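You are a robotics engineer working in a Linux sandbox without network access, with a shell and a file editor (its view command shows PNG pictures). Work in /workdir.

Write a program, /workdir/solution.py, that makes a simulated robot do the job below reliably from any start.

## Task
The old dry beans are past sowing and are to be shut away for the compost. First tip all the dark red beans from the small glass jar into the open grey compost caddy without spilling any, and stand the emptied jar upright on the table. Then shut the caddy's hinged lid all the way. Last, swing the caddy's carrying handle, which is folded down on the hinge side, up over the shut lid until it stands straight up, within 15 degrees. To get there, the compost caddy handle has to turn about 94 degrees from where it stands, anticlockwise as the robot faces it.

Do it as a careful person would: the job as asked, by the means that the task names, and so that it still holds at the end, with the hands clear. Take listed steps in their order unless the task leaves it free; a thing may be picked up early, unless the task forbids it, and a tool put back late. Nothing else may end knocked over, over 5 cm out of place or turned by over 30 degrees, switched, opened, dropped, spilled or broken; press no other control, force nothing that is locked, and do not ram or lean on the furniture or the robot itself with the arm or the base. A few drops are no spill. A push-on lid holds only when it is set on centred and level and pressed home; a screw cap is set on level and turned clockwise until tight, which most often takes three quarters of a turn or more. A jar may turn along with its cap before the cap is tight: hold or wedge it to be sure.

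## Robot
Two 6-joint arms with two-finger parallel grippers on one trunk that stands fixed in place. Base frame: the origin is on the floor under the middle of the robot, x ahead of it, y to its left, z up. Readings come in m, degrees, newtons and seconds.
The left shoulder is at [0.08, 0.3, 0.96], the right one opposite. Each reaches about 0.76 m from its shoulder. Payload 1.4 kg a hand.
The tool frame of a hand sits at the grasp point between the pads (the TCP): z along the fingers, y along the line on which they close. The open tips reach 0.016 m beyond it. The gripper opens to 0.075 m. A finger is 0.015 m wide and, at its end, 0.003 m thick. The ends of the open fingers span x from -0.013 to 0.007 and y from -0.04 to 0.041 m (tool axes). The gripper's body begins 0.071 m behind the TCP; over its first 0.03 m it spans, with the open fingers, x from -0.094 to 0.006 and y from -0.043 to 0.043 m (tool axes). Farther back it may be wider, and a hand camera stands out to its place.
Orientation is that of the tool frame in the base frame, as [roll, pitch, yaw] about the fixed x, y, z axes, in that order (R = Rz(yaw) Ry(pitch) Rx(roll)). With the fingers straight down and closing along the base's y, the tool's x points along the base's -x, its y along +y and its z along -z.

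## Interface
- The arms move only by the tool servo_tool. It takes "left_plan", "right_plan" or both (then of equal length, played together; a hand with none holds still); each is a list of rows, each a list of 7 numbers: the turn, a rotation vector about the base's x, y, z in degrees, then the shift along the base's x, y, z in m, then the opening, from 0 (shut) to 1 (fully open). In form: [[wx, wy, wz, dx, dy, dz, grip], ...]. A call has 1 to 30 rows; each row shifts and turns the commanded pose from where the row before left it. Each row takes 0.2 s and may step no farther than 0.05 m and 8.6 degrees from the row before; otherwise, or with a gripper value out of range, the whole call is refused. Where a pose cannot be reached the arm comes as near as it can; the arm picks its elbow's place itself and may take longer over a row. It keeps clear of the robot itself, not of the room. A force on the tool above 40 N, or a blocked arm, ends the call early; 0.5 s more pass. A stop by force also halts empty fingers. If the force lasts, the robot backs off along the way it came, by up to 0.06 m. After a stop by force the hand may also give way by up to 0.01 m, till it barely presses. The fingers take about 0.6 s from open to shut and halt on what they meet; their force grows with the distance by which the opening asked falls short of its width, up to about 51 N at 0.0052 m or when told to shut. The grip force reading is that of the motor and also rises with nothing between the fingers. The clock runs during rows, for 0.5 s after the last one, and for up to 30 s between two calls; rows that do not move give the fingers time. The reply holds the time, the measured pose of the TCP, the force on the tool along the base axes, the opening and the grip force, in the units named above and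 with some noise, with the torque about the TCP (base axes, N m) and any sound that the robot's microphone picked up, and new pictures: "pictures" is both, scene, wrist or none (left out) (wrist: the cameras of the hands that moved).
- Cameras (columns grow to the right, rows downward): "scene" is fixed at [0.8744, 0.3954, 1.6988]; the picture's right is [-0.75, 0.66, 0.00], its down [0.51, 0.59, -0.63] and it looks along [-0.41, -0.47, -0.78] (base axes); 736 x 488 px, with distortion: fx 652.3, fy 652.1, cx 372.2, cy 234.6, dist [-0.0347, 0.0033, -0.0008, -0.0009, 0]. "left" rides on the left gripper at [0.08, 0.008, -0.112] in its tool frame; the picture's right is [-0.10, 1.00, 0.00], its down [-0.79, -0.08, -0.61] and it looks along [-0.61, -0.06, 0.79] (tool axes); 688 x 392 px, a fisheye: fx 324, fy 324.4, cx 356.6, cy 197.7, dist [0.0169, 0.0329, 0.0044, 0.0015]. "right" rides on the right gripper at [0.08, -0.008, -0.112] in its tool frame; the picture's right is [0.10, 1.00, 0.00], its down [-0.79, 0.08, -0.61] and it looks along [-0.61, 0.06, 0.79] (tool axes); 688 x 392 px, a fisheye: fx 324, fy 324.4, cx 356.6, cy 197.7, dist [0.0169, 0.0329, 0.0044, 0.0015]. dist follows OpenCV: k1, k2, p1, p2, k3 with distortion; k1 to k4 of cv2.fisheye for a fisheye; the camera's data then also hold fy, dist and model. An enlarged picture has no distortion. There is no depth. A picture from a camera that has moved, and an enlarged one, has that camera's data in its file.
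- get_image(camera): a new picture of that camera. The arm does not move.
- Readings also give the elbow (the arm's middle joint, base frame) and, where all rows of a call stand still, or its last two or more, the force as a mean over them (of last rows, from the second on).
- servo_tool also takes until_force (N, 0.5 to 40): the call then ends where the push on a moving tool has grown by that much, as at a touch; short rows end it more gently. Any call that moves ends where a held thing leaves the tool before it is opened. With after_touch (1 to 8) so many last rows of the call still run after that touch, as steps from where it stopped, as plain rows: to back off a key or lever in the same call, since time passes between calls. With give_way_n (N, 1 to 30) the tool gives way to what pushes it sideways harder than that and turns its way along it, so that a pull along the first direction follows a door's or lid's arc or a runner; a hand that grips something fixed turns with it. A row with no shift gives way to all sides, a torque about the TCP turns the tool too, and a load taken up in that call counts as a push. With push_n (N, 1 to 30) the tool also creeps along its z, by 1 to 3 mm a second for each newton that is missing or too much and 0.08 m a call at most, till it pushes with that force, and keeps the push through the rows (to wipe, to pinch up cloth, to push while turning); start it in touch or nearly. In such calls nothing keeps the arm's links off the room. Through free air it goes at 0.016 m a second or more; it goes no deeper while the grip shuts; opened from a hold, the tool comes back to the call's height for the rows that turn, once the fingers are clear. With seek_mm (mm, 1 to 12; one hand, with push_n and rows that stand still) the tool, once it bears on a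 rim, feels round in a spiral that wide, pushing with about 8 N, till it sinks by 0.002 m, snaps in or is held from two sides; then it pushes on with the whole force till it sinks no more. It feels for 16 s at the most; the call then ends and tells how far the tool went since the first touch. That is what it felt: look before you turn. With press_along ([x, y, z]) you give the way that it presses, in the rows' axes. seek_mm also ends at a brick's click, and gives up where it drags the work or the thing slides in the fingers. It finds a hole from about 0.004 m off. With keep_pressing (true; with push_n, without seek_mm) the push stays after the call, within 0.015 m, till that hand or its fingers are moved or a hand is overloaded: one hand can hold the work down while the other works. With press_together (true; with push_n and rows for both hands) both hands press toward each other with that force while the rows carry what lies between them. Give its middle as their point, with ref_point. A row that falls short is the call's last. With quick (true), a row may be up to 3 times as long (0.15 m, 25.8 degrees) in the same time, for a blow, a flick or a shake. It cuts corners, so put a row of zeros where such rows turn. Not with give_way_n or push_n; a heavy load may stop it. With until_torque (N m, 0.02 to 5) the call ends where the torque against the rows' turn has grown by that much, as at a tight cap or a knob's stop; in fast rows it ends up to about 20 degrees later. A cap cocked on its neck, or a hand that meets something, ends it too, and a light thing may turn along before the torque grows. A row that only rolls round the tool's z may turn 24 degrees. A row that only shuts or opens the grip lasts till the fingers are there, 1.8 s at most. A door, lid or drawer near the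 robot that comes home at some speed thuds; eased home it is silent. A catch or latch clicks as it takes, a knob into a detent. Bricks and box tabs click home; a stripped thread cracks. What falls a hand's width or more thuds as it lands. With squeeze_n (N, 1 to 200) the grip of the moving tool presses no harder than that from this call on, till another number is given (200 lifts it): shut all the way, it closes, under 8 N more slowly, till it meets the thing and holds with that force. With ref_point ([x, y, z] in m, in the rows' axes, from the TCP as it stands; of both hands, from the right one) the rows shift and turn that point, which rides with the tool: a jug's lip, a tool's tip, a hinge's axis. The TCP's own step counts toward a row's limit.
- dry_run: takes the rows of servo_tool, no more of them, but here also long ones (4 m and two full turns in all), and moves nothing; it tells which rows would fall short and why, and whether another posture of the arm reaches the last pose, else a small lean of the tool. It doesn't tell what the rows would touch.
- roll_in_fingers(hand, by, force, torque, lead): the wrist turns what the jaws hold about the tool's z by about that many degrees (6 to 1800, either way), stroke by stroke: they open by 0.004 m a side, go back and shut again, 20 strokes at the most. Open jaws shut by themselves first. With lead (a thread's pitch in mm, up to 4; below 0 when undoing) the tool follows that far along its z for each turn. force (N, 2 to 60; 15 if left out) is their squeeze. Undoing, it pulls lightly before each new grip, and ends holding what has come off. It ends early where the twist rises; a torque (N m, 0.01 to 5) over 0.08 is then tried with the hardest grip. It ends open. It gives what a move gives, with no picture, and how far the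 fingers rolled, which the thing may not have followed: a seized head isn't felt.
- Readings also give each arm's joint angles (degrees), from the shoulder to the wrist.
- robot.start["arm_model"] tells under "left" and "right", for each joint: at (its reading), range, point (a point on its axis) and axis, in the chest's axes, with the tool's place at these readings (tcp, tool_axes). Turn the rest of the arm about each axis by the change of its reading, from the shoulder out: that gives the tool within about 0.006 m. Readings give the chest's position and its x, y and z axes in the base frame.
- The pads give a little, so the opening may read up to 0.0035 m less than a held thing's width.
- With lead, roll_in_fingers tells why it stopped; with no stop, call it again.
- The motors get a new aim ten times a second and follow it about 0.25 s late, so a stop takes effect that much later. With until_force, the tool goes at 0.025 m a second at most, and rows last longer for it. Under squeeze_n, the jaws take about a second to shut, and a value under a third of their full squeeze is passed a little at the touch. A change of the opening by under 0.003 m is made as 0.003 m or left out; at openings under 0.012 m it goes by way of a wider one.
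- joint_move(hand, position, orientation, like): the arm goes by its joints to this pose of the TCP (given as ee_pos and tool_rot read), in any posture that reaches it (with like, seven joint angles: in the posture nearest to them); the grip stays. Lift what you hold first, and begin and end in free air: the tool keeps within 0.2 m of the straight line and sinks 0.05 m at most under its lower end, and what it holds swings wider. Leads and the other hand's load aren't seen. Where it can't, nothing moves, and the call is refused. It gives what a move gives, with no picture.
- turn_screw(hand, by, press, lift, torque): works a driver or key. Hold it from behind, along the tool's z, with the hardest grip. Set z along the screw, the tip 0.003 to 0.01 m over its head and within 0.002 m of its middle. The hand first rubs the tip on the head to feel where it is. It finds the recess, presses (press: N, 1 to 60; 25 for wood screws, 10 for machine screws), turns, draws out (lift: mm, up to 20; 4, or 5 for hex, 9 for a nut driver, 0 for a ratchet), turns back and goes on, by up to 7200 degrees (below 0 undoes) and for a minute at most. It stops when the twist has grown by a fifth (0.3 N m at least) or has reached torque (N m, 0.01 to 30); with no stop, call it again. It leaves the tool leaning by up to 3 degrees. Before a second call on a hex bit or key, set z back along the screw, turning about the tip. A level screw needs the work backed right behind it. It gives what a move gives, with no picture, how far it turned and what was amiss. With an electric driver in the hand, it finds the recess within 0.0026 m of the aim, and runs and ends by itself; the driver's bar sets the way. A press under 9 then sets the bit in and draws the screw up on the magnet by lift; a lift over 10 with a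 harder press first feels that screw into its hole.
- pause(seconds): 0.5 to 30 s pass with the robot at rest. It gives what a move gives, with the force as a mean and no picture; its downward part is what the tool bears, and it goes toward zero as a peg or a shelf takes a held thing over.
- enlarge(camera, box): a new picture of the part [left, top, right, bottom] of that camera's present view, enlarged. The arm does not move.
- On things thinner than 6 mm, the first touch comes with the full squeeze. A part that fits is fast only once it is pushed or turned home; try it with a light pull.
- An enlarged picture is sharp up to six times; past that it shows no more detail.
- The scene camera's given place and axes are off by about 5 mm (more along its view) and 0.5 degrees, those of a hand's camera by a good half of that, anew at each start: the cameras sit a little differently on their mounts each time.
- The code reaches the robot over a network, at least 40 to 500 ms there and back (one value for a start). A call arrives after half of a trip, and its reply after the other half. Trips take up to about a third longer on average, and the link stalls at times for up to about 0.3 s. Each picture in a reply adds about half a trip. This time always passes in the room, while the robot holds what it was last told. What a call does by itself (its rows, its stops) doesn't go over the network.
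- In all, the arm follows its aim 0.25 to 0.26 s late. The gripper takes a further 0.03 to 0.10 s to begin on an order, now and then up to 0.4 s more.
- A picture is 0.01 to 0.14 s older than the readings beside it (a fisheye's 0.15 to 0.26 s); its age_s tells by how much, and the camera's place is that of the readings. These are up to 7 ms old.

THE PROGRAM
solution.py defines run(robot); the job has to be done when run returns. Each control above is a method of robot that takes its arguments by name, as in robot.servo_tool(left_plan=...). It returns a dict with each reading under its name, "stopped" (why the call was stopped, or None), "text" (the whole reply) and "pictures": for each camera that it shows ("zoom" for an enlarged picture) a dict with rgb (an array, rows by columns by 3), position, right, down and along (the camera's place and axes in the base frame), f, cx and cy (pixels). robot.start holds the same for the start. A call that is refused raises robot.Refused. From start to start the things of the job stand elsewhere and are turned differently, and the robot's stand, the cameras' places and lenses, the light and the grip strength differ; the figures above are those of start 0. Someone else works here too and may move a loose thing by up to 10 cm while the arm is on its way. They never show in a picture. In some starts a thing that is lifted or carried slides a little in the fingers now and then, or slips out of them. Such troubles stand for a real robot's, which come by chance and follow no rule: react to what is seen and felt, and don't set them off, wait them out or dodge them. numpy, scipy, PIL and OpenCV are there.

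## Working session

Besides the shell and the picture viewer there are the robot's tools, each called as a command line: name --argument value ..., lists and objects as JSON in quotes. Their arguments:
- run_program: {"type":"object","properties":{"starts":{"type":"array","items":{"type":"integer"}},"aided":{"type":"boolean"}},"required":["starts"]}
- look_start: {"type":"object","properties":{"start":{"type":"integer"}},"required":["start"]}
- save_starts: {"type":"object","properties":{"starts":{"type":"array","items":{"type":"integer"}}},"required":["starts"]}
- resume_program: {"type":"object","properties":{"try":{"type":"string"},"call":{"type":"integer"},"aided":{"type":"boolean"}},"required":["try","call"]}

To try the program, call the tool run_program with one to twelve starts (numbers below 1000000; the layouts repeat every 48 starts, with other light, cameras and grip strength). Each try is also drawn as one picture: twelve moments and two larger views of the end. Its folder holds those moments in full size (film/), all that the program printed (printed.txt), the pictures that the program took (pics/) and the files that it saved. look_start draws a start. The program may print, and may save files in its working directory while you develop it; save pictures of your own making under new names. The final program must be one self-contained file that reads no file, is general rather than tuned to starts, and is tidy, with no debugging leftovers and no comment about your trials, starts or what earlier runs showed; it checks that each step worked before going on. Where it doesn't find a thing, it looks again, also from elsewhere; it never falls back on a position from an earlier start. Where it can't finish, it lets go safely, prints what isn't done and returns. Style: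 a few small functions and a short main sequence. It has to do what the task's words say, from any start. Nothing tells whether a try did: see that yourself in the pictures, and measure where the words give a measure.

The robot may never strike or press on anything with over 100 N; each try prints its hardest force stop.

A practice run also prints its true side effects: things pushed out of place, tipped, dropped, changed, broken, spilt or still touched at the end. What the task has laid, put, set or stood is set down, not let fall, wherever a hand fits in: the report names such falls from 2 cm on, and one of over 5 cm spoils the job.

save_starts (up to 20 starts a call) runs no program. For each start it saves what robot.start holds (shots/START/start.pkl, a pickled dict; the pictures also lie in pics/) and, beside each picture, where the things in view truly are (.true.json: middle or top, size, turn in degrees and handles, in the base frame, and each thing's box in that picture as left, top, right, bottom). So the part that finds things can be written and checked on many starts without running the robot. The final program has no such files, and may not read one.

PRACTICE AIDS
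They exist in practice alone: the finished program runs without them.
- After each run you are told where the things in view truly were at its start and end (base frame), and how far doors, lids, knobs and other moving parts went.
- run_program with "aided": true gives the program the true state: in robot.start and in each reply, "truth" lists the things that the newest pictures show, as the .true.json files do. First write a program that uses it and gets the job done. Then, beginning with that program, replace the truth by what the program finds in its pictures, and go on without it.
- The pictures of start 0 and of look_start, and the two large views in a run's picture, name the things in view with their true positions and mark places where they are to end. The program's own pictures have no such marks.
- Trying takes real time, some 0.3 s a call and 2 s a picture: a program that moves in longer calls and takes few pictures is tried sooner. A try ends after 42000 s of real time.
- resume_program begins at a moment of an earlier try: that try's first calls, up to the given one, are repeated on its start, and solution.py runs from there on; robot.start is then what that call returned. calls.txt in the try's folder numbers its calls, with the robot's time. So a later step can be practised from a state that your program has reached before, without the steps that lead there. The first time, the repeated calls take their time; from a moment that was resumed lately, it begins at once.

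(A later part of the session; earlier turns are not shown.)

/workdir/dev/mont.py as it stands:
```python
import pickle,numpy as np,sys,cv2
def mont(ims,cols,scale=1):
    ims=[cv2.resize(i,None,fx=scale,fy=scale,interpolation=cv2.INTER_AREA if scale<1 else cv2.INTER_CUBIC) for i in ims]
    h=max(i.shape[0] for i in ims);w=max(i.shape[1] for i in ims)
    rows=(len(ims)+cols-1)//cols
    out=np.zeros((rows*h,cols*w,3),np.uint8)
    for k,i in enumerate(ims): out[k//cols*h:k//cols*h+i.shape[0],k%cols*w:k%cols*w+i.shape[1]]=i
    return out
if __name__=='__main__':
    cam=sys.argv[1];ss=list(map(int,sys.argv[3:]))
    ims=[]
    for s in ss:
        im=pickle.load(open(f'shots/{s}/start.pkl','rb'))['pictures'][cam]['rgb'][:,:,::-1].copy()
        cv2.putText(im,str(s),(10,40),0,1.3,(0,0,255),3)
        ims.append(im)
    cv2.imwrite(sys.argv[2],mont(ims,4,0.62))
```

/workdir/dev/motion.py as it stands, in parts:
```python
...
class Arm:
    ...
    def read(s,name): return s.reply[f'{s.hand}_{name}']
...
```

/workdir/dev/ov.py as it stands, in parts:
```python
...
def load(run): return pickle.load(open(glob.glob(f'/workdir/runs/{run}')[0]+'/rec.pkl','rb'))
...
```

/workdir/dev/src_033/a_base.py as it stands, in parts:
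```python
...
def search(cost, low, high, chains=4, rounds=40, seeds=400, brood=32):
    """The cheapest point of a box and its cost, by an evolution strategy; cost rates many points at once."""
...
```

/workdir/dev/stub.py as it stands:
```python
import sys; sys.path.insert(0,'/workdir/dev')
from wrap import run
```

run_program --starts '[1008,1010,1012,1014,1017,1020,1023,1026,1030,1037,1042,1052]'

```text
start 1008: the program ran to its end; ended at 229 s after 94 calls; force stops 0; side effects: none; picture: runs/034_start1008/film.png
truly, at the start (base frame, m): jar of bean seeds middle [0.759, -0.207, 0.783], turned -17.0 degrees; compost caddy middle [0.521, 0.096, 0.834], turned -178.0 degrees; patio table top [0.647, 0.173, 0.74], turned -45.0 degrees; compost caddy lid middle [0.525, -0.035, 1.019], turned to 108.0 degrees (shut 0.0, open 108.0); compost caddy handle middle [0.524, 0.002, 0.893], turned to -94.0 degrees (shut -94.0, open 94.0); garden trowel middle [0.577, 0.428, 0.755], turned -37.0 degrees; watering can middle [0.262, 0.601, 0.846], turned 135.0 degrees; leaf stalk middle [0.579, 0.61, 1.02], turned to -0.0 degrees (shut 0.0, open 60.0); elephant ear plant middle [0.707, 0.523, 0.898], turned -45.0 degrees; grey clay pot middle [0.707, 0.524, 0.812], turned -45.0 degrees
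truly, at the end (base frame, m): jar of bean seeds middle [0.704, -0.216, 0.783], turned -14.0 degrees; compost caddy middle [0.521, 0.096, 0.834], turned -178.0 degrees; patio table top [0.647, 0.173, 0.74], turned -45.0 degrees; compost caddy lid middle [0.521, 0.097, 0.935], turned to -0.0 degrees (shut 0.0, open 108.0); compost caddy handle middle [0.521, 0.099, 0.994], turned to 2.3 degrees (shut -94.0, open 94.0)
truly, parts that move: compost caddy lid turns from 0 (shut) to 108 (open) degrees: 108 at the start, -0 to 108 on the way, -0 at the end; compost caddy handle turns from -94 (shut) to 94 (open) degrees: -94 at the start, -94 to 2.4 on the way, 2.3 at the end; leaf stalk turns from 0 (shut) to 60 (open) degrees: -0 at the start, -0 to -0 on the way, -0 at the end; leaf stalk turns from 0 (shut) to 60 (open) degrees: -0 at the start, -0 to -0 on the way, -0 at the end; leaf stalk turns from 0 (shut) to 60 (open) degrees: 0 at the start, 0 to 0 on the way, 0 at the end

start 1010: the program ran to its end; ended at 287 s after 129 calls; force stops 0; side effects: none; picture: runs/034_start1010/film.png
truly, at the start (base frame, m): jar of bean seeds middle [0.767, -0.062, 0.783], turned 50.0 degrees; compost caddy middle [0.587, 0.121, 0.834], turned -138.0 degrees; patio table top [0.718, 0.103, 0.74], turned -45.0 degrees; compost caddy lid middle [0.674, 0.024, 1.019], turned to 108.0 degrees (shut 0.0, open 108.0); compost caddy handle middle [0.65, 0.051, 0.893], turned to -94.0 degrees (shut -94.0, open 94.0); garden trowel middle [0.647, 0.358, 0.755], turned -37.0 degrees; watering can middle [0.332, 0.53, 0.846], turned 135.0 degrees; sponge middle [0.152, 0.385, 0.756]; leaf stalk middle [0.65, 0.54, 1.02], turned to -0.0 degrees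 (shut 0.0, open 60.0); elephant ear plant middle [0.778, 0.452, 0.898], turned -45.0 degrees; grey clay pot middle [0.777, 0.453, 0.812], turned -45.0 degrees; elephant ear bulb middle [0.443, 0.717, 0.789], turned 115.0 degrees
truly, at the end (base frame, m): jar of bean seeds middle [0.726, -0.068, 0.783], turned 36.0 degrees; compost caddy middle [0.588, 0.121, 0.834], turned -138.0 degrees; patio table top [0.718, 0.103, 0.74], turned -45.0 degrees; compost caddy lid middle [0.587, 0.122, 0.935], turned to -0.0 degrees (shut 0.0, open 108.0); compost caddy handle middle [0.584, 0.125, 0.994], turned to 3.4 degrees (shut -94.0, open 94.0); watering can middle [0.332, 0.53, 0.846], turned 135.0 degrees; sponge middle [0.152, 0.385, 0.756]
truly, parts that move: compost caddy lid turns from 0 (shut) to 108 (open) degrees: 108 at the start, -0 to 108 on the way, -0 at the end; compost caddy handle turns from -94 (shut) to 94 (open) degrees: -94 at the start, -94 to 3.4 on the way, 3.4 at the end; leaf stalk turns from 0 (shut) to 60 (open) degrees: -0 at the start, -0 to -0 on the way, -0 at the end; leaf stalk turns from 0 (shut) to 60 (open) degrees: -0 at the start, -0 to -0 on the way, -0 at the end; leaf stalk turns from 0 (shut) to 60 (open) degrees: 0 at the start, 0 to 0 on the way, 0 at the end

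start 1012: the program ran to its end; ended at 279 s after 127 calls; force stops 0; side effects: none; picture: runs/034_start1012/film.png
truly, at the start (base frame, m): jar of bean seeds middle [0.8, -0.129, 0.783], turned 133.0 degrees; compost caddy middle [0.506, 0.1, 0.834], turned 173.0 degrees; patio table top [0.718, 0.103, 0.74], turned -45.0 degrees; compost caddy lid middle [0.489, -0.029, 1.019], turned to 108.0 degrees (shut 0.0, open 108.0); compost caddy handle middle [0.494, 0.007, 0.893], turned to -94.0 degrees (shut -94.0, open 94.0); garden trowel middle [0.647, 0.358, 0.755], turned -37.0 degrees; watering can middle [0.332, 0.53, 0.846], turned 135.0 degrees; sponge middle [0.152, 0.385, 0.756]; leaf stalk middle [0.65, 0.54, 1.02], turned to -0.0 degrees (shut 0.0, open 60.0); elephant ear plant middle [0.778, 0.452, 0.898], turned -45.0 degrees; grey clay pot middle [0.777, 0.453, 0.812], turned -45.0 degrees; elephant ear bulb middle [0.443, 0.717, 0.789], turned 115.0 degrees
truly, at the end (base frame, m): jar of bean seeds middle [0.767, -0.115, 0.783], turned 124.0 degrees; compost caddy middle [0.506, 0.1, 0.834], turned 173.0 degrees; patio table top [0.718, 0.103, 0.74], turned -45.0 degrees; compost caddy lid middle [0.506, 0.101, 0.935], turned to -0.0 degrees (shut 0.0, open 108.0); compost caddy handle middle [0.507, 0.108, 0.994], turned to 4.7 degrees (shut -94.0, open 94.0); watering can middle [0.332, 0.53, 0.846], turned 135.0 degrees; sponge middle [0.152, 0.385, 0.756]
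truly, parts that move: compost caddy lid turns from 0 (shut) to 108 (open) degrees: 108 at the start, -0 to 108 on the way, -0 at the end; compost caddy handle turns from -94 (shut) to 94 (open) degrees: -94 at the start, -94 to 4.7 on the way, 4.7 at the end; leaf stalk turns from 0 (shut) to 60 (open) degrees: -0 at the start, -0 to -0 on the way, -0 at the end

start 1014: the program ran to its end; ended at 356 s after 168 calls; force stops 0; side effects: none; picture: runs/034_start1014/film.png
truly, at the start (base frame, m): jar of bean seeds middle [0.791, -0.144, 0.783], turned 50.0 degrees; compost caddy middle [0.497, 0.105, 0.834], turned 59.0 degrees; patio table top [0.682, 0.138, 0.74], turned -45.0 degrees; compost caddy lid middle [0.385, 0.171, 1.019], turned to 108.0 degrees (shut 0.0, open 108.0); compost caddy handle middle [0.417, 0.153, 0.893], turned to -94.0 degrees (shut -94.0, open 94.0); garden trowel middle [0.612, 0.393, 0.755], turned -37.0 degrees; elephant ear plant middle [0.743, 0.488, 0.898], turned -45.0 degrees; grey clay pot middle [0.742, 0.488, 0.812], turned -45.0 degrees; leaf stalk middle [0.615, 0.575, 1.02], turned to -0.0 degrees (shut 0.0, open 60.0); watering can middle [0.297, 0.566, 0.846], turned 135.0 degrees; glass jar middle [0.89, 0.439, 0.827], turned -45.0 degrees
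truly, at the end (base frame, m): jar of bean seeds middle [0.73, -0.132, 0.783], turned 43.0 degrees; compost caddy middle [0.498, 0.106, 0.834], turned 59.0 degrees; patio table top [0.682, 0.138, 0.74], turned -45.0 degrees; compost caddy lid middle [0.499, 0.106, 0.935], turned to -0.0 degrees (shut 0.0, open 108.0); compost caddy handle middle [0.496, 0.108, 0.994], turned to -2.1 degrees (shut -94.0, open 94.0); watering can middle [0.297, 0.566, 0.846], turned 135.0 degrees; sponge middle [0.117, 0.421, 0.756]; leaf stalk middle [0.615, 0.575, 1.02], turned to -0.0 degrees (shut 0.0, open 60.0)
truly, parts that move: compost caddy lid turns from 0 (shut) to 108 (open) degrees: 108 at the start, -0 to 108 on the way, -0 at the end; compost caddy handle turns from -94 (shut) to 94 (open) degrees: -94 at the start, -94 to -2.1 on the way, -2.1 at the end; leaf stalk turns from 0 (shut) to 60 (open) degrees: -0 at the start, -0 to -0 on the way, -0 at the end
empty_jar: the right arm stopped in row 5 (right hand): the held thing left the tool; the commanded pose is now the measured one
empty_jar: the right arm stopped in row 5 (right hand): the held thing left the tool; the commanded pose is now the measured one

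start 1017: the program ran to its end; ended at 235 s after 96 calls; force stops 0; side effects: none; picture: runs/034_start1017/film.png
truly, at the start (base frame, m): jar of bean seeds middle [0.77, -0.131, 0.783], turned 122.0 degrees; compost caddy middle [0.54, 0.037, 0.834], turned 50.0 degrees; compost caddy lid middle [0.439, 0.12, 1.019], turned to 108.0 degrees (shut 0.0, open 108.0); compost caddy handle middle [0.468, 0.097, 0.893], turned to -94.0 degrees (shut -94.0, open 94.0); garden trowel middle [0.612, 0.393, 0.755], turned -37.0 degrees; watering can middle [0.297, 0.566, 0.846], turned 135.0 degrees; sponge middle [0.117, 0.421, 0.756]; leaf stalk middle [0.615, 0.575, 1.02], turned to -0.0 degrees (shut 0.0, open 60.0); elephant ear plant middle [0.743, 0.488, 0.898], turned -45.0 degrees; grey clay pot middle [0.742, 0.488, 0.812], turned -45.0 degrees
truly, at the end (base frame, m): jar of bean seeds middle [0.773, -0.133, 0.783], turned 118.0 degrees; compost caddy middle [0.543, 0.039, 0.834], turned 51.0 degrees; compost caddy lid middle [0.543, 0.038, 0.935], turned to -0.0 degrees (shut 0.0, open 108.0); compost caddy handle middle [0.544, 0.038, 0.994], turned to 1.0 degrees (shut -94.0, open 94.0); watering can middle [0.297, 0.566, 0.846], turned 135.0 degrees; sponge middle [0.117, 0.421, 0.756]; leaf stalk middle [0.615, 0.575, 1.02], turned to -0.0 degrees (shut 0.0, open 60.0)
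truly, parts that move: compost caddy lid turns from 0 (shut) to 108 (open) degrees: 108 at the start, -0 to 108 on the way, -0 at the end; compost caddy handle turns from -94 (shut) to 94 (open) degrees: -94 at the start, -94 to 1 on the way, 1 at the end; leaf stalk turns from 0 (shut) to 60 (open) degrees: -0 at the start, -0 to -0 on the way, -0 at the end

start 1020: the program ran to its end; ended at 243 s after 103 calls; force stops 0; side effects: none; picture: runs/034_start1020/film.png
truly, at the start (base frame, m): jar of bean seeds middle [0.576, -0.137, 0.783], turned 58.0 degrees; compost caddy middle [0.481, 0.035, 0.834], turned -135.0 degrees; patio table top [0.682, 0.138, 0.74], turned -45.0 degrees; compost caddy lid middle [0.574, -0.057, 1.019], turned to 108.0 degrees (shut 0.0, open 108.0); compost caddy handle middle [0.548, -0.031, 0.893], turned to -94.0 degrees (shut -94.0, open 94.0); garden trowel middle [0.612, 0.393, 0.755], turned -37.0 degrees; watering can middle [0.297, 0.566, 0.846], turned 135.0 degrees; sponge middle [0.117, 0.421, 0.756]; leaf stalk middle [0.615, 0.575, 1.02], turned to -0.0 degrees (shut 0.0, open 60.0); elephant ear plant middle [0.743, 0.488, 0.898], turned -45.0 degrees; grey clay pot middle [0.742, 0.488, 0.812], turned -45.0 degrees
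truly, at the end (base frame, m): jar of bean seeds middle [0.573, -0.142, 0.783], turned 56.0 degrees; compost caddy middle [0.483, 0.038, 0.834], turned -135.0 degrees; patio table top [0.682, 0.138, 0.74], turned -45.0 degrees; compost caddy lid middle [0.482, 0.038, 0.935], turned to -0.0 degrees (shut 0.0, open 108.0); compost caddy handle middle [0.481, 0.039, 0.994], turned to 1.6 degrees (shut -94.0, open 94.0); watering can middle [0.297, 0.566, 0.846], turned 135.0 degrees; sponge middle [0.117, 0.421, 0.756]; leaf stalk middle [0.615, 0.575, 1.02], turned to -0.0 degrees (shut 0.0, open 60.0)
truly, parts that move: compost caddy lid turns from 0 (shut) to 108 (open) degrees: 108 at the start, -0 to 108 on the way, -0 at the end; compost caddy handle turns from -94 (shut) to 94 (open) degrees: -94 at the start, -94 to 1.6 on the way, 1.6 at the end; leaf stalk turns from 0 (shut) to 60 (open) degrees: -0 at the start, -0 to -0 on the way, -0 at the end

start 1023: the program ran to its end; ended at 333 s after 113 calls; force stops 0; side effects: none; picture: runs/034_start1023/film.png
truly, at the start (base frame, m): jar of bean seeds middle [0.617, -0.208, 0.783], turned -80.0 degrees; compost caddy middle [0.533, 0.165, 0.834], turned -55.0 degrees; patio table top [0.682, 0.138, 0.74], turned -45.0 degrees; compost caddy lid middle [0.64, 0.239, 1.019], turned to 108.0 degrees (shut 0.0, open 108.0); compost caddy handle middle [0.61, 0.218, 0.893], turned to -94.0 degrees (shut -94.0, open 94.0); sponge middle [0.117, 0.421, 0.756]; watering can middle [0.297, 0.566, 0.846], turned 135.0 degrees; garden trowel middle [0.612, 0.393, 0.755], turned -37.0 degrees; leaf stalk middle [0.615, 0.575, 1.02], turned to -0.0 degrees (shut 0.0, open 60.0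)
truly, at the end (base frame, m): jar of bean seeds middle [0.617, -0.215, 0.783], turned -96.0 degrees; compost caddy middle [0.535, 0.159, 0.834], turned -55.0 degrees; patio table top [0.682, 0.138, 0.74], turned -45.0 degrees; compost caddy lid middle [0.534, 0.159, 0.935], turned to -0.0 degrees (shut 0.0, open 108.0); compost caddy handle middle [0.536, 0.16, 0.994], turned to -0.5 degrees (shut -94.0, open 94.0); watering can middle [0.297, 0.566, 0.846], turned 135.0 degrees; sponge middle [0.117, 0.421, 0.756]; leaf stalk middle [0.615, 0.575, 1.02], turned to -0.0 degrees (shut 0.0, open 60.0)
truly, parts that move: compost caddy lid turns from 0 (shut) to 108 (open) degrees: 108 at the start, -0 to 108 on the way, -0 at the end; compost caddy handle turns from -94 (shut) to 94 (open) degrees: -94 at the start, -94 to -0.5 on the way, -0.5 at the end; leaf stalk turns from 0 (shut) to 60 (open) degrees: -0 at the start, -0 to -0 on the way, -0 at the end; leaf stalk turns from 0 (shut) to 60 (open) degrees: -0 at the start, -0 to -0 on the way, -0 at the end; leaf stalk turns from 0 (shut) to 60 (open) degrees: -0 at the start, -0 to -0 on the way, -0 at the end; leaf stalk turns from 0 (shut) to 60 (open) degrees: 0 at the start, 0 to 0 on the way, 0 at the end; pail handle turns from 104 (shut) to 0 (open) degrees: 104 at the start, 104 to 104 on the way, 104 at the end; leaf stalk turns from 0 (shut) to 60 (open) degrees: -0 at the start, -0 to -0 on the way, -0 at the end
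empty_jar: the right arm stopped in row 5 (right hand): the held thing left the tool; the commanded pose is now the measured one

start 1026: the program ran to its end; ended at 239 s after 94 calls; force stops 0; side effects: none; picture: runs/034_start1026/film.png
truly, at the start (base frame, m): jar of bean seeds middle [0.715, 0.002, 0.783], turned 41.0 degrees; compost caddy middle [0.508, 0.083, 0.834], turned -41.0 degrees; patio table top [0.753, 0.209, 0.74], turned -45.0 degrees; compost caddy lid middle [0.594, 0.18, 1.019], turned to 108.0 degrees (shut 0.0, open 108.0); compost caddy handle middle [0.57, 0.153, 0.893], turned to -94.0 degrees (shut -94.0, open 94.0); sponge middle [0.187, 0.491, 0.756]; watering can middle [0.368, 0.636, 0.846], turned 135.0 degrees; garden trowel middle [0.683, 0.464, 0.755], turned -37.0 degrees
truly, at the end (base frame, m): jar of bean seeds middle [0.718, -0.004, 0.783], turned 41.0 degrees; compost caddy middle [0.508, 0.083, 0.834], turned -41.0 degrees; patio table top [0.753, 0.209, 0.74], turned -45.0 degrees; compost caddy lid middle [0.508, 0.082, 0.935], turned to -0.0 degrees (shut 0.0, open 108.0); compost caddy handle middle [0.512, 0.086, 0.994], turned to -2.9 degrees (shut -94.0, open 94.0); sponge middle [0.187, 0.491, 0.756]; watering can middle [0.368, 0.636, 0.846], turned 135.0 degrees
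truly, parts that move: compost caddy lid turns from 0 (shut) to 108 (open) degrees: 108 at the start, -0 to 108 on the way, -0 at the end; compost caddy handle turns from -94 (shut) to 94 (open) degrees: -94 at the start, -94 to -2.9 on the way, -2.9 at the end; leaf stalk turns from 0 (shut) to 60 (open) degrees: -0 at the start, -0 to -0 on the way, -0 at the end; leaf stalk turns from 0 (shut) to 60 (open) degrees: 0 at the start, 0 to 0 on the way, 0 at the end; leaf stalk turns from 0 (shut) to 60 (open) degrees: -0 at the start, -0 to -0 on the way, -0 at the end; leaf stalk turns from 0 (shut) to 60 (open) degrees: -0 at the start, -0 to -0 on the way, -0 at the end

start 1030: the program ran to its end; ended at 347 s after 162 calls; force stops 0; side effects: none; picture: runs/034_start1030/film.png
truly, at the start (base frame, m): jar of bean seeds middle [0.82, -0.293, 0.783], turned -1.0 degrees; compost caddy middle [0.493, 0.147, 0.834], turned -111.0 degrees; patio table top [0.718, 0.103, 0.74], turned -45.0 degrees; compost caddy lid middle [0.615, 0.101, 1.019], turned to 108.0 degrees (shut 0.0, open 108.0); compost caddy handle middle [0.581, 0.114, 0.893], turned to -94.0 degrees (shut -94.0, open 94.0); sponge middle [0.152, 0.385, 0.756]; watering can middle [0.332, 0.53, 0.846], turned 135.0 degrees; garden trowel middle [0.647, 0.358, 0.755], turned -37.0 degrees; leaf stalk middle [0.65, 0.54, 1.02], turned to -0.0 degrees (shut 0.0, open 60.0); elephant ear bulb middle [0.443, 0.717, 0.789], turned 115.0 degrees
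truly, at the end (base frame, m): jar of bean seeds middle [0.752, -0.293, 0.783], turned 0.0 degrees; compost caddy middle [0.493, 0.147, 0.834], turned -111.0 degrees; patio table top [0.718, 0.103, 0.74], turned -45.0 degrees; compost caddy lid middle [0.492, 0.148, 0.935], turned to -0.0 degrees (shut 0.0, open 108.0); compost caddy handle middle [0.493, 0.147, 0.994], turned to -0.0 degrees (shut -94.0, open 94.0); watering can middle [0.332, 0.53, 0.846], turned 135.0 degrees; sponge middle [0.152, 0.385, 0.756]
truly, parts that move: compost caddy lid turns from 0 (shut) to 108 (open) degrees: 108 at the start, -0 to 108 on the way, -0 at the end; compost caddy handle turns from -94 (shut) to 94 (open) degrees: -94 at the start, -94 to -0 on the way, -0 at the end; leaf stalk turns from 0 (shut) to 60 (open) degrees: -0 at the start, -0 to -0 on the way, -0 at the end
empty_jar: the fingers have missed the jar
empty_jar: the fingers have missed the jar

start 1037: the program ran to its end; ended at 348 s after 121 calls; force stops 0; side effects: none; picture: runs/034_start1037/film.png
truly, at the start (base frame, m): jar of bean seeds middle [0.769, -0.043, 0.783], turned 29.0 degrees; compost caddy middle [0.579, 0.087, 0.834], turned -53.0 degrees; patio table top [0.682, 0.209, 0.74], turned -45.0 degrees; compost caddy lid middle [0.683, 0.165, 1.019], turned to 108.0 degrees (shut 0.0, open 108.0); compost caddy handle middle [0.654, 0.143, 0.893], turned to -94.0 degrees (shut -94.0, open 94.0); garden trowel middle [0.612, 0.464, 0.755], turned -37.0 degrees; sponge middle [0.117, 0.491, 0.756]; watering can middle [0.297, 0.636, 0.846], turned 135.0 degrees; leaf stalk middle [0.615, 0.646, 1.02], turned to -0.0 degrees (shut 0.0, open 60.0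); elephant ear plant middle [0.743, 0.558, 0.898], turned -45.0 degrees; grey clay pot middle [0.742, 0.559, 0.812], turned -45.0 degrees
truly, at the end (base frame, m): jar of bean seeds middle [0.725, -0.066, 0.783], turned 24.0 degrees; compost caddy middle [0.579, 0.086, 0.834], turned -53.0 degrees; patio table top [0.682, 0.209, 0.74], turned -45.0 degrees; compost caddy lid middle [0.578, 0.086, 0.935], turned to -0.0 degrees (shut 0.0, open 108.0); compost caddy handle middle [0.578, 0.085, 0.994], turned to 1.1 degrees (shut -94.0, open 94.0); watering can middle [0.297, 0.636, 0.846], turned 135.0 degrees; sponge middle [0.117, 0.491, 0.756]; leaf stalk middle [0.615, 0.646, 1.02], turned to -0.0 degrees (shut 0.0, open 60.0)
truly, parts that move: compost caddy lid turns from 0 (shut) to 108 (open) degrees: 108 at the start, -0 to 108 on the way, -0 at the end; compost caddy handle turns from -94 (shut) to 94 (open) degrees: -94 at the start, -94 to 1.1 on the way, 1.1 at the end; leaf stalk turns from 0 (shut) to 60 (open) degrees: -0 at the start, -0 to -0 on the way, -0 at the end; leaf stalk turns from 0 (shut) to 60 (open) degrees: -0 at the start, -0 to -0 on the way, -0 at the end; leaf stalk turns from 0 (shut) to 60 (open) degrees: 0 at the start, 0 to 0 on the way, 0 at the end; leaf stalk turns from 0 (shut) to 60 (open) degrees: -0 at the start, -0 to -0 on the way, -0 at the end; leaf stalk turns from 0 (shut) to 60 (open) degrees: -0 at the start, -0 to -0 on the way, -0 at the end; leaf stalk turns from 0 (shut) to 60 (open) degrees: 0 at the start, 0 to 0 on the way, 0 at the end

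start 1042: the program ran to its end; ended at 161 s after 92 calls; force stops 0; side effects: seed jar tipped; spilled 6 ml or g; spilled 6 ml, and the words allow no drop; something was spilt; picture: runs/034_start1042/film.png
truly, at the start (base frame, m): jar of bean seeds middle [0.804, -0.152, 0.783], turned 52.0 degrees; compost caddy middle [0.483, -0.003, 0.834], turned -147.0 degrees; patio table top [0.682, 0.138, 0.74], turned -45.0 degrees; compost caddy lid middle [0.555, -0.112, 1.019], turned to 108.0 degrees (shut 0.0, open 108.0); compost caddy handle middle [0.534, -0.082, 0.893], turned to -94.0 degrees (shut -94.0, open 94.0); garden trowel middle [0.612, 0.393, 0.755], turned -37.0 degrees; watering can middle [0.297, 0.566, 0.846], turned 135.0 degrees; leaf stalk middle [0.615, 0.575, 1.02], turned to -0.0 degrees (shut 0.0, open 60.0); elephant ear plant middle [0.743, 0.488, 0.898], turned -45.0 degrees; grey clay pot middle [0.742, 0.488, 0.812], turned -45.0 degrees
truly, at the end (base frame, m): jar of bean seeds middle [0.883, -0.197, 0.774], turned 88.0 degrees; compost caddy middle [0.483, -0.003, 0.834], turned -147.0 degrees; patio table top [0.682, 0.138, 0.74], turned -45.0 degrees; compost caddy lid middle [0.555, -0.112, 1.019], turned to 108.0 degrees (shut 0.0, open 108.0); compost caddy handle middle [0.534, -0.082, 0.893], turned to -94.0 degrees (shut -94.0, open 94.0); watering can middle [0.297, 0.566, 0.846], turned 135.0 degrees; leaf stalk middle [0.615, 0.575, 1.02], turned to -0.0 degrees (shut 0.0, open 60.0)
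truly, parts that move: compost caddy lid turns from 0 (shut) to 108 (open) degrees: 108 at the start, 108 to 108 on the way, 108 at the end; compost caddy handle turns from -94 (shut) to 94 (open) degrees: -94 at the start, -94 to -94 on the way, -94 at the end; leaf stalk turns from 0 (shut) to 60 (open) degrees: -0 at the start, -0 to -0 on the way, -0 at the end
empty_jar: the fingers have missed the jar
empty_jar: the fingers have missed the jar
empty_jar: the fingers have missed the jar
empty_jar: the fingers have missed the jar
empty_jar: neither arm reaches there
empty_jar: neither arm reaches there
Not done: tipping all the beans into the caddy and standing the jar on the table; lowering the lid; pressing the lid shut; standing the handle straight up

start 1052: the program ran to its end; ended at 263 s after 98 calls; force stops 0; side effects: none; picture: runs/034_start1052/film.png
truly, at the start (base frame, m): jar of bean seeds middle [0.634, -0.151, 0.783], turned -110.0 degrees; compost caddy middle [0.608, 0.051, 0.834], turned 65.0 degrees; patio table top [0.78, 0.015, 0.74], turned -90.0 degrees; compost caddy lid middle [0.49, 0.106, 1.019], turned to 108.0 degrees (shut 0.0, open 108.0); compost caddy handle middle [0.523, 0.09, 0.893], turned to -94.0 degrees (shut -94.0, open 94.0); green mixing tub middle [0.61, -0.55, 0.776], turned -90.0 degrees; sponge middle [0.58, 0.615, 0.756]; soil scoop middle [0.78, -0.32, 0.761], turned -80.0 degrees
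truly, at the end (base frame, m): jar of bean seeds middle [0.632, -0.149, 0.783], turned -109.0 degrees; compost caddy middle [0.608, 0.051, 0.834], turned 65.0 degrees; patio table top [0.78, 0.015, 0.74], turned -90.0 degrees; compost caddy lid middle [0.609, 0.05, 0.935], turned to -0.0 degrees (shut 0.0, open 108.0); compost caddy handle middle [0.607, 0.052, 0.994], turned to -0.9 degrees (shut -94.0, open 94.0)
truly, parts that move: compost caddy lid turns from 0 (shut) to 108 (open) degrees: 108 at the start, -0 to 108 on the way, -0 at the end; compost caddy handle turns from -94 (shut) to 94 (open) degrees: -94 at the start, -94 to -0.9 on the way, -0.9 at the end; leaf stalk turns from 0 (shut) to 60 (open) degrees: -0 at the start, -0 to -0 on the way, -0 at the end; leaf stalk turns from 0 (shut) to 60 (open) degrees: -0 at the start, -0 to -0 on the way, -0 at the end; leaf stalk turns from 0 (shut) to 60 (open) degrees: 0 at the start, 0 to 0 on the way, 0 at the end
```

View /workdir/runs/034_start1042/film.png

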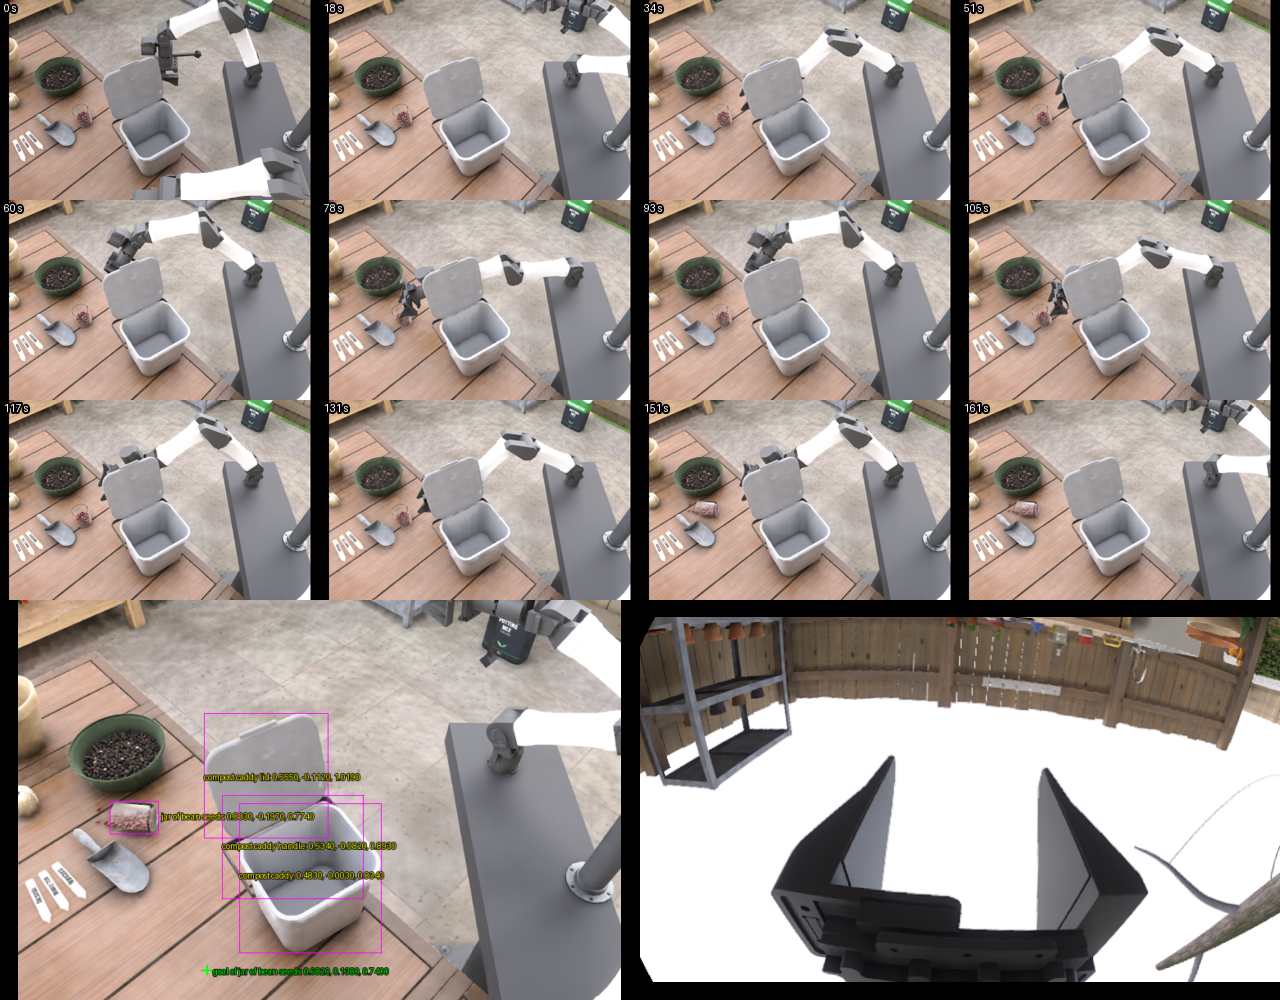

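```bash
cd /workdir/runs/034_start1042; ls; ls pics | wc -l; sed -n 1,40p calls.txt | cut -c1-200
```

```text
calls.txt
film
film.png
pics
printed.txt
solution.py
58
1 11.2 s servo_tool
2 11.9 s joint_move
3 17.3 s servo_tool
4 18.1 s joint_move
5 18.2 s get_image
6 20.6 s servo_tool
7 26.8 s servo_tool
8 26.8 s get_image
9 27.8 s get_image
10 33.9 s servo_tool
11 34.9 s servo_tool
12 35.9 s servo_tool
13 35.9 s get_image
14 38.2 s servo_tool
15 39.2 s servo_tool
16 40.2 s servo_tool
17 40.2 s get_image
18 42.5 s servo_tool
19 42.6 s get_image
20 44.3 s servo_tool
21 45.3 s servo_tool
22 47.0 s servo_tool
23 48.8 s servo_tool
24 51.4 s servo_tool
25 53.4 s servo_tool
26 53.5 s get_image
27 56.0 s servo_tool
28 60.2 s servo_tool
29 60.3 s get_image
30 61.2 s get_image
31 66.8 s servo_tool
32 67.8 s servo_tool
33 68.8 s servo_tool
34 69.8 s servo_tool
35 69.8 s get_image
36 72.2 s servo_tool
37 72.3 s get_image
38 74.5 s servo_tool
39 74.5 s get_image
40 76.0 s servo_tool
```

```bash
cd /workdir/runs/034_start1042; ls pics | grep png | tr '\n' ' '; cd /workdir/dev; python - <<'EOF'
import cv2,glob,json
from mont import mont
f=sorted(glob.glob('/workdir/runs/034_start1042/pics/*right.png'))
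print(len(f)); ims=[]
for p in [f[i] for i in (3,4,7,8,11,12,15,16,17) if i<len(f)]:
    im=cv2.imread(p); j=json.load(open(p[:-4]+'.json')); cv2.putText(im,p.split('/')[-1],(5,22),0,.7,(0,255,255),2); ims.append(im); print(p[-14:],j.get('position'),j.get('along'))
cv2.imwrite('v.png',mont(ims,3))
EOF
cp stub.py ../solution.py
```

```text
000_left.png 000_right.png 000_scene.png 007_scene.png 011_scene.png 012_right.png 017_right.png 022_right.png 024_right.png 033_scene.png 037_scene.png 038_right.png 044_right.png 047_right.png 049_right.png 059_scene.png 063_scene.png 064_right.png 069_right.png 073_right.png 075_right.png 084_scene.png 088_scene.png 089_right.png 095_right.png 098_right.png 101_right.png 110_scene.png 111_scene.png 17
/022_right.png [0.6267, -0.2056, 0.8024] [0.8759, 0.3261, 0.3555]
/024_right.png [0.6684, -0.1934, 0.787] [0.8749, 0.332, 0.3524]
/047_right.png [0.6269, -0.2059, 0.8029] [0.8775, 0.316, 0.361]
/049_right.png [0.6668, -0.1909, 0.793] [0.8806, 0.316, 0.353]
/073_right.png [0.628, -0.2062, 0.8023] [0.8743, 0.3197, 0.3652]
/075_right.png [0.6709, -0.1973, 0.7923] [0.874, 0.3216, 0.3643]
/098_right.png [0.6265, -0.2076, 0.8039] [0.8818, 0.308, 0.3571]
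/101_right.png [0.67, -0.1995, 0.7914] [0.8809, 0.3086, 0.3589]
```

View /workdir/dev/v.png

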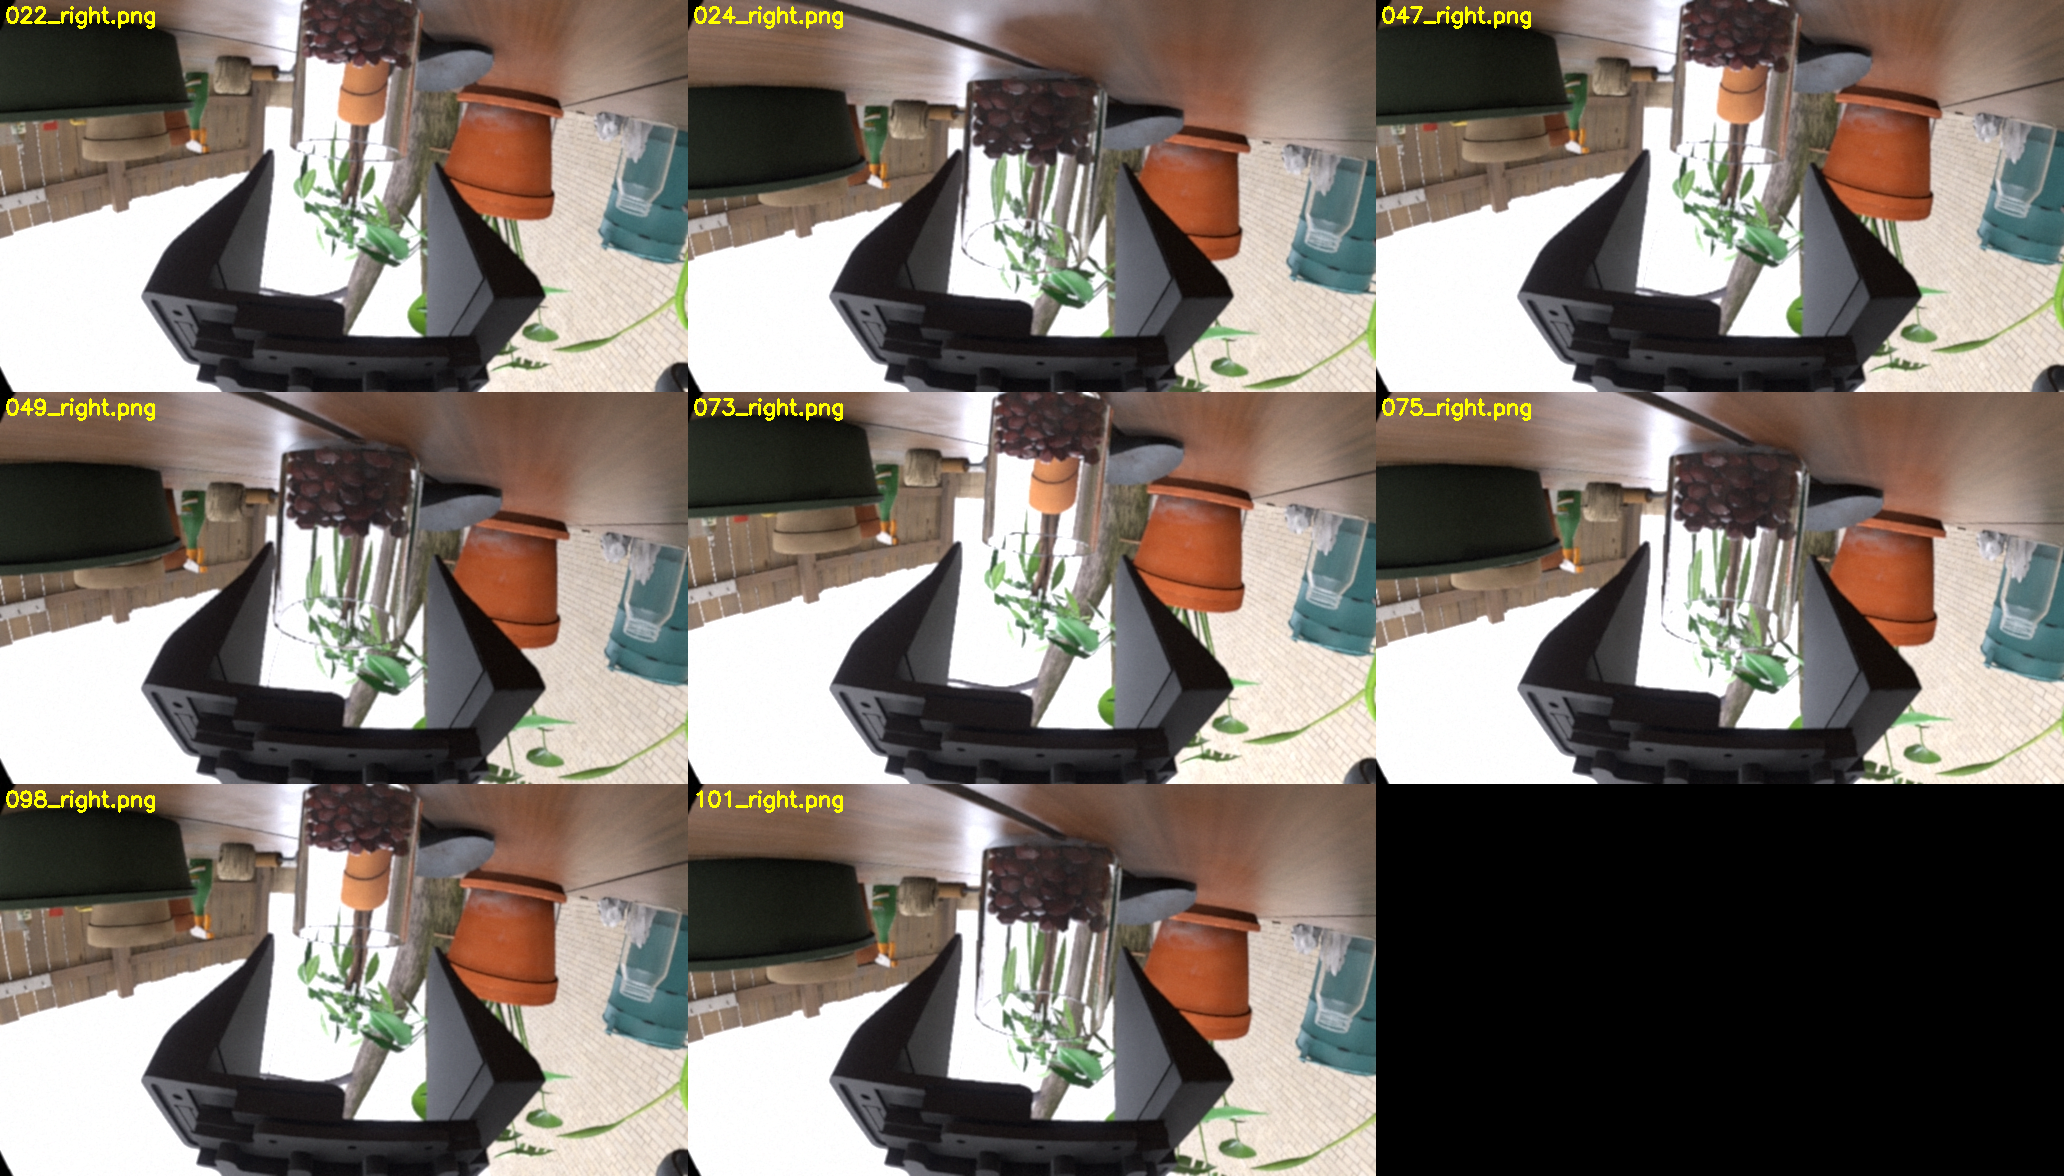

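```bash
cd /workdir/dev; cat > g20.py <<'EOF'
import glob,re,sys
for d in sorted(glob.glob('/workdir/runs/%s_start*'%sys.argv[1])):
    try: L=open(d+'/log.txt').read()
    except Exception: continue
    for m in re.finditer(r'sight_jar \d+ moved [^\n]* err (\[[^\]]*\]) inhand \[([^\]]*)\] \S+\n[^\n]*settle [^\n]*-> (\[[^\]]*\])[^\n]*\n[^\n]*grip \w+ 0 -> (\S+)\n([^\n]*)',L):
        v=list(map(int,m[2].split()))
        if v[2]>10 or float(m[4])<.06: print(d.split('/')[-1],'L%d'%(int(d.split('start')[-1])%48),'err',m[1],'inhand',v,'lag',m[3],'w',m[4],'then',(re.search(r'inhand (\[[^\]]*\])',m[5]) or [0,m[5][:50]])[1])
EOF
python g20.py '0[23]*'
```

```text
020_start12 L12 err [-2 -2  8] inhand [12, 3, 11] lag [ 1  0 -2] w 0.067 then [11 -1 11]
020_start12 L12 err [-1 -2  7] inhand [6, 2, 13] lag [ 2 -2 -1] w 0.0672 then [ 7  0 11]
021_start22 L22 err [13 -4 20] inhand [-5, 0, 28] lag [-2  0  1] w 0.0658 then [ 9 -5 32]
024_start20 L20 err [25  2  3] inhand [4, -1, 37] lag [ 0  0 -2] w 0.0655 then [ 7 -1 37]
024_start22 L22 err [ 7 -4 19] inhand [28, -2, 27] lag [ 9  0 21] w 0.0032 then  52.8 == let_go call 31
024_start22 L22 err [15 -4 19] inhand [8, -4, 30] lag [ 1  1 -1] w 0.0651 then [ 7 -4 30]
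026_start50 L2 err [ 21   7 -12] inhand [18, -4, 27] lag [0 1 2] w 0.0657 then [ 7 -1 12]
026_start52 L4 err [ 2  6 -3] inhand [12, 2, 21] lag [ 0 -1 -2] w 0.0666 then [ 7  0 19]
026_start54 L6 err [ 9 -1 -9] inhand [9, -1, 14] lag [0 1 3] w 0.0673 then [ 9 -2 18]
026_start58 L10 err [ 1 -4  2] inhand [18, -1, 13] lag [1 0 0] w 0.0664 then [10 -4 18]
026_start59 L11 err [-1  0  3] inhand [15, 0, 12] lag [1 0 2] w 0.0675 then [11 -1 14]
026_start62 L14 err [ 7 13 12] inhand [8, -3, 14] lag [-1  1 -2] w 0.0662 then [ 6  2 10]
027_start50 L2 err [22  5  2] inhand [0, -1, 24] lag [0 0 2] w 0.066 then [12  0 29]
027_start66 L18 err [10 12 29] inhand [7, -3, 18] lag [1 0 3] w 0.067 then [12 -3 23]
027_start72 L24 err [-2  8  9] inhand [13, 2, 16] lag [ 1 -1 -1] w 0.0675 then [10  3 18]
028_start114 L18 err [ 6 15 19] inhand [7, -3, 13] lag [0 0 2] w 0.0672 then [10  1 12]
028_start114 L18 err [ 9 12 14] inhand [3, -3, 11] lag [ 0  0 -1] w 0.066 then [4 1 9]
028_start66 L18 err [13 14 26] inhand [15, -4, 19] lag [ 0  0 -1] w 0.0666 then [ 8 -3 18]
028_start66 L18 err [14  7 19] inhand [4, -4, 14] lag [-1 -1  1] w 0.0677 then [ 4 -4 12]
028_start77 L29 err [ 2 12 11] inhand [8, 0, 19] lag [ 1 -1  2] w 0.0667 then [12  1 21]
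029_start66 L18 err [ 7 12 24] inhand [12, -2, 17] lag [ 0  0 -1] w 0.0673 then [ 8 -4 16]
029_start82 L34 err [ 9  6 25] inhand [7, -3, 30] lag [0 0 1] w 0.0672 then [ 8 -3 29]
030_start116 L20 err [ 4  0 -3] inhand [6, -1, 26] lag [0 0 2] w 0.0626 then [ 7 -1 31]
030_start118 L22 err [22  7 22] inhand [9, -3, 37] lag [ 1  3 -1] w 0.066 then [ 9  0 34]
032_start164 L20 err [15 -5 -1] inhand [9, -1, 30] lag [ 0  1 -1] w 0.0643 then [ 8 -6 33]
033_start107 L11 err [0 2 4] inhand [12, -2, 15] lag [0 1 1] w 0.0672 then [14  0 15]
```

run_program --starts '[1042,1030]' --aided true

```text
start 1042: the program ran to its end; ended at 278 s after 126 calls; force stops 0; side effects: none; picture: runs/035_start1042/film.png
truly, at the start (base frame, m): jar of bean seeds middle [0.804, -0.152, 0.783], turned 52.0 degrees; compost caddy middle [0.483, -0.003, 0.834], turned -147.0 degrees; patio table top [0.682, 0.138, 0.74], turned -45.0 degrees; compost caddy lid middle [0.555, -0.112, 1.019], turned to 108.0 degrees (shut 0.0, open 108.0); compost caddy handle middle [0.534, -0.082, 0.893], turned to -94.0 degrees (shut -94.0, open 94.0); garden trowel middle [0.612, 0.393, 0.755], turned -37.0 degrees; watering can middle [0.297, 0.566, 0.846], turned 135.0 degrees; leaf stalk middle [0.615, 0.575, 1.02], turned to -0.0 degrees (shut 0.0, open 60.0); elephant ear plant middle [0.743, 0.488, 0.898], turned -45.0 degrees; grey clay pot middle [0.742, 0.488, 0.812], turned -45.0 degrees
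truly, at the end (base frame, m): jar of bean seeds middle [0.734, -0.155, 0.783], turned 54.0 degrees; compost caddy middle [0.483, -0.003, 0.834], turned -147.0 degrees; patio table top [0.682, 0.138, 0.74], turned -45.0 degrees; compost caddy lid middle [0.482, -0.002, 0.935], turned to -0.0 degrees (shut 0.0, open 108.0); compost caddy handle middle [0.479, 0.003, 0.994], turned to 4.5 degrees (shut -94.0, open 94.0)
truly, parts that move: compost caddy lid turns from 0 (shut) to 108 (open) degrees: 108 at the start, -0 to 108 on the way, -0 at the end; compost caddy handle turns from -94 (shut) to 94 (open) degrees: -94 at the start, -94 to 4.5 on the way, 4.5 at the end; leaf stalk turns from 0 (shut) to 60 (open) degrees: -0 at the start, -0 to -0 on the way, -0 at the end; leaf stalk turns from 0 (shut) to 60 (open) degrees: -0 at the start, -0 to -0 on the way, -0 at the end; leaf stalk turns from 0 (shut) to 60 (open) degrees: 0 at the start, 0 to 0 on the way, 0 at the end

start 1030: the program ran to its end; ended at 284 s after 123 calls; force stops 0; side effects: none; picture: runs/035_start1030/film.png
truly, at the start (base frame, m): jar of bean seeds middle [0.82, -0.293, 0.783], turned -1.0 degrees; compost caddy middle [0.493, 0.147, 0.834], turned -111.0 degrees; patio table top [0.718, 0.103, 0.74], turned -45.0 degrees; compost caddy lid middle [0.615, 0.101, 1.019], turned to 108.0 degrees (shut 0.0, open 108.0); compost caddy handle middle [0.581, 0.114, 0.893], turned to -94.0 degrees (shut -94.0, open 94.0); sponge middle [0.152, 0.385, 0.756]; watering can middle [0.332, 0.53, 0.846], turned 135.0 degrees; garden trowel middle [0.647, 0.358, 0.755], turned -37.0 degrees; leaf stalk middle [0.65, 0.54, 1.02], turned to -0.0 degrees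 (shut 0.0, open 60.0); elephant ear bulb middle [0.443, 0.717, 0.789], turned 115.0 degrees
truly, at the end (base frame, m): jar of bean seeds middle [0.751, -0.293, 0.783], turned -1.0 degrees; compost caddy middle [0.493, 0.147, 0.834], turned -111.0 degrees; patio table top [0.718, 0.103, 0.74], turned -45.0 degrees; compost caddy lid middle [0.492, 0.148, 0.935], turned to -0.0 degrees (shut 0.0, open 108.0); compost caddy handle middle [0.494, 0.147, 0.994], turned to -0.3 degrees (shut -94.0, open 94.0); watering can middle [0.332, 0.53, 0.846], turned 135.0 degrees; sponge middle [0.152, 0.385, 0.756]
truly, parts that move: compost caddy lid turns from 0 (shut) to 108 (open) degrees: 108 at the start, -0 to 108 on the way, -0 at the end; compost caddy handle turns from -94 (shut) to 94 (open) degrees: -94 at the start, -94 to -0.3 on the way, -0.3 at the end; leaf stalk turns from 0 (shut) to 60 (open) degrees: -0 at the start, -0 to -0 on the way, -0 at the end
```

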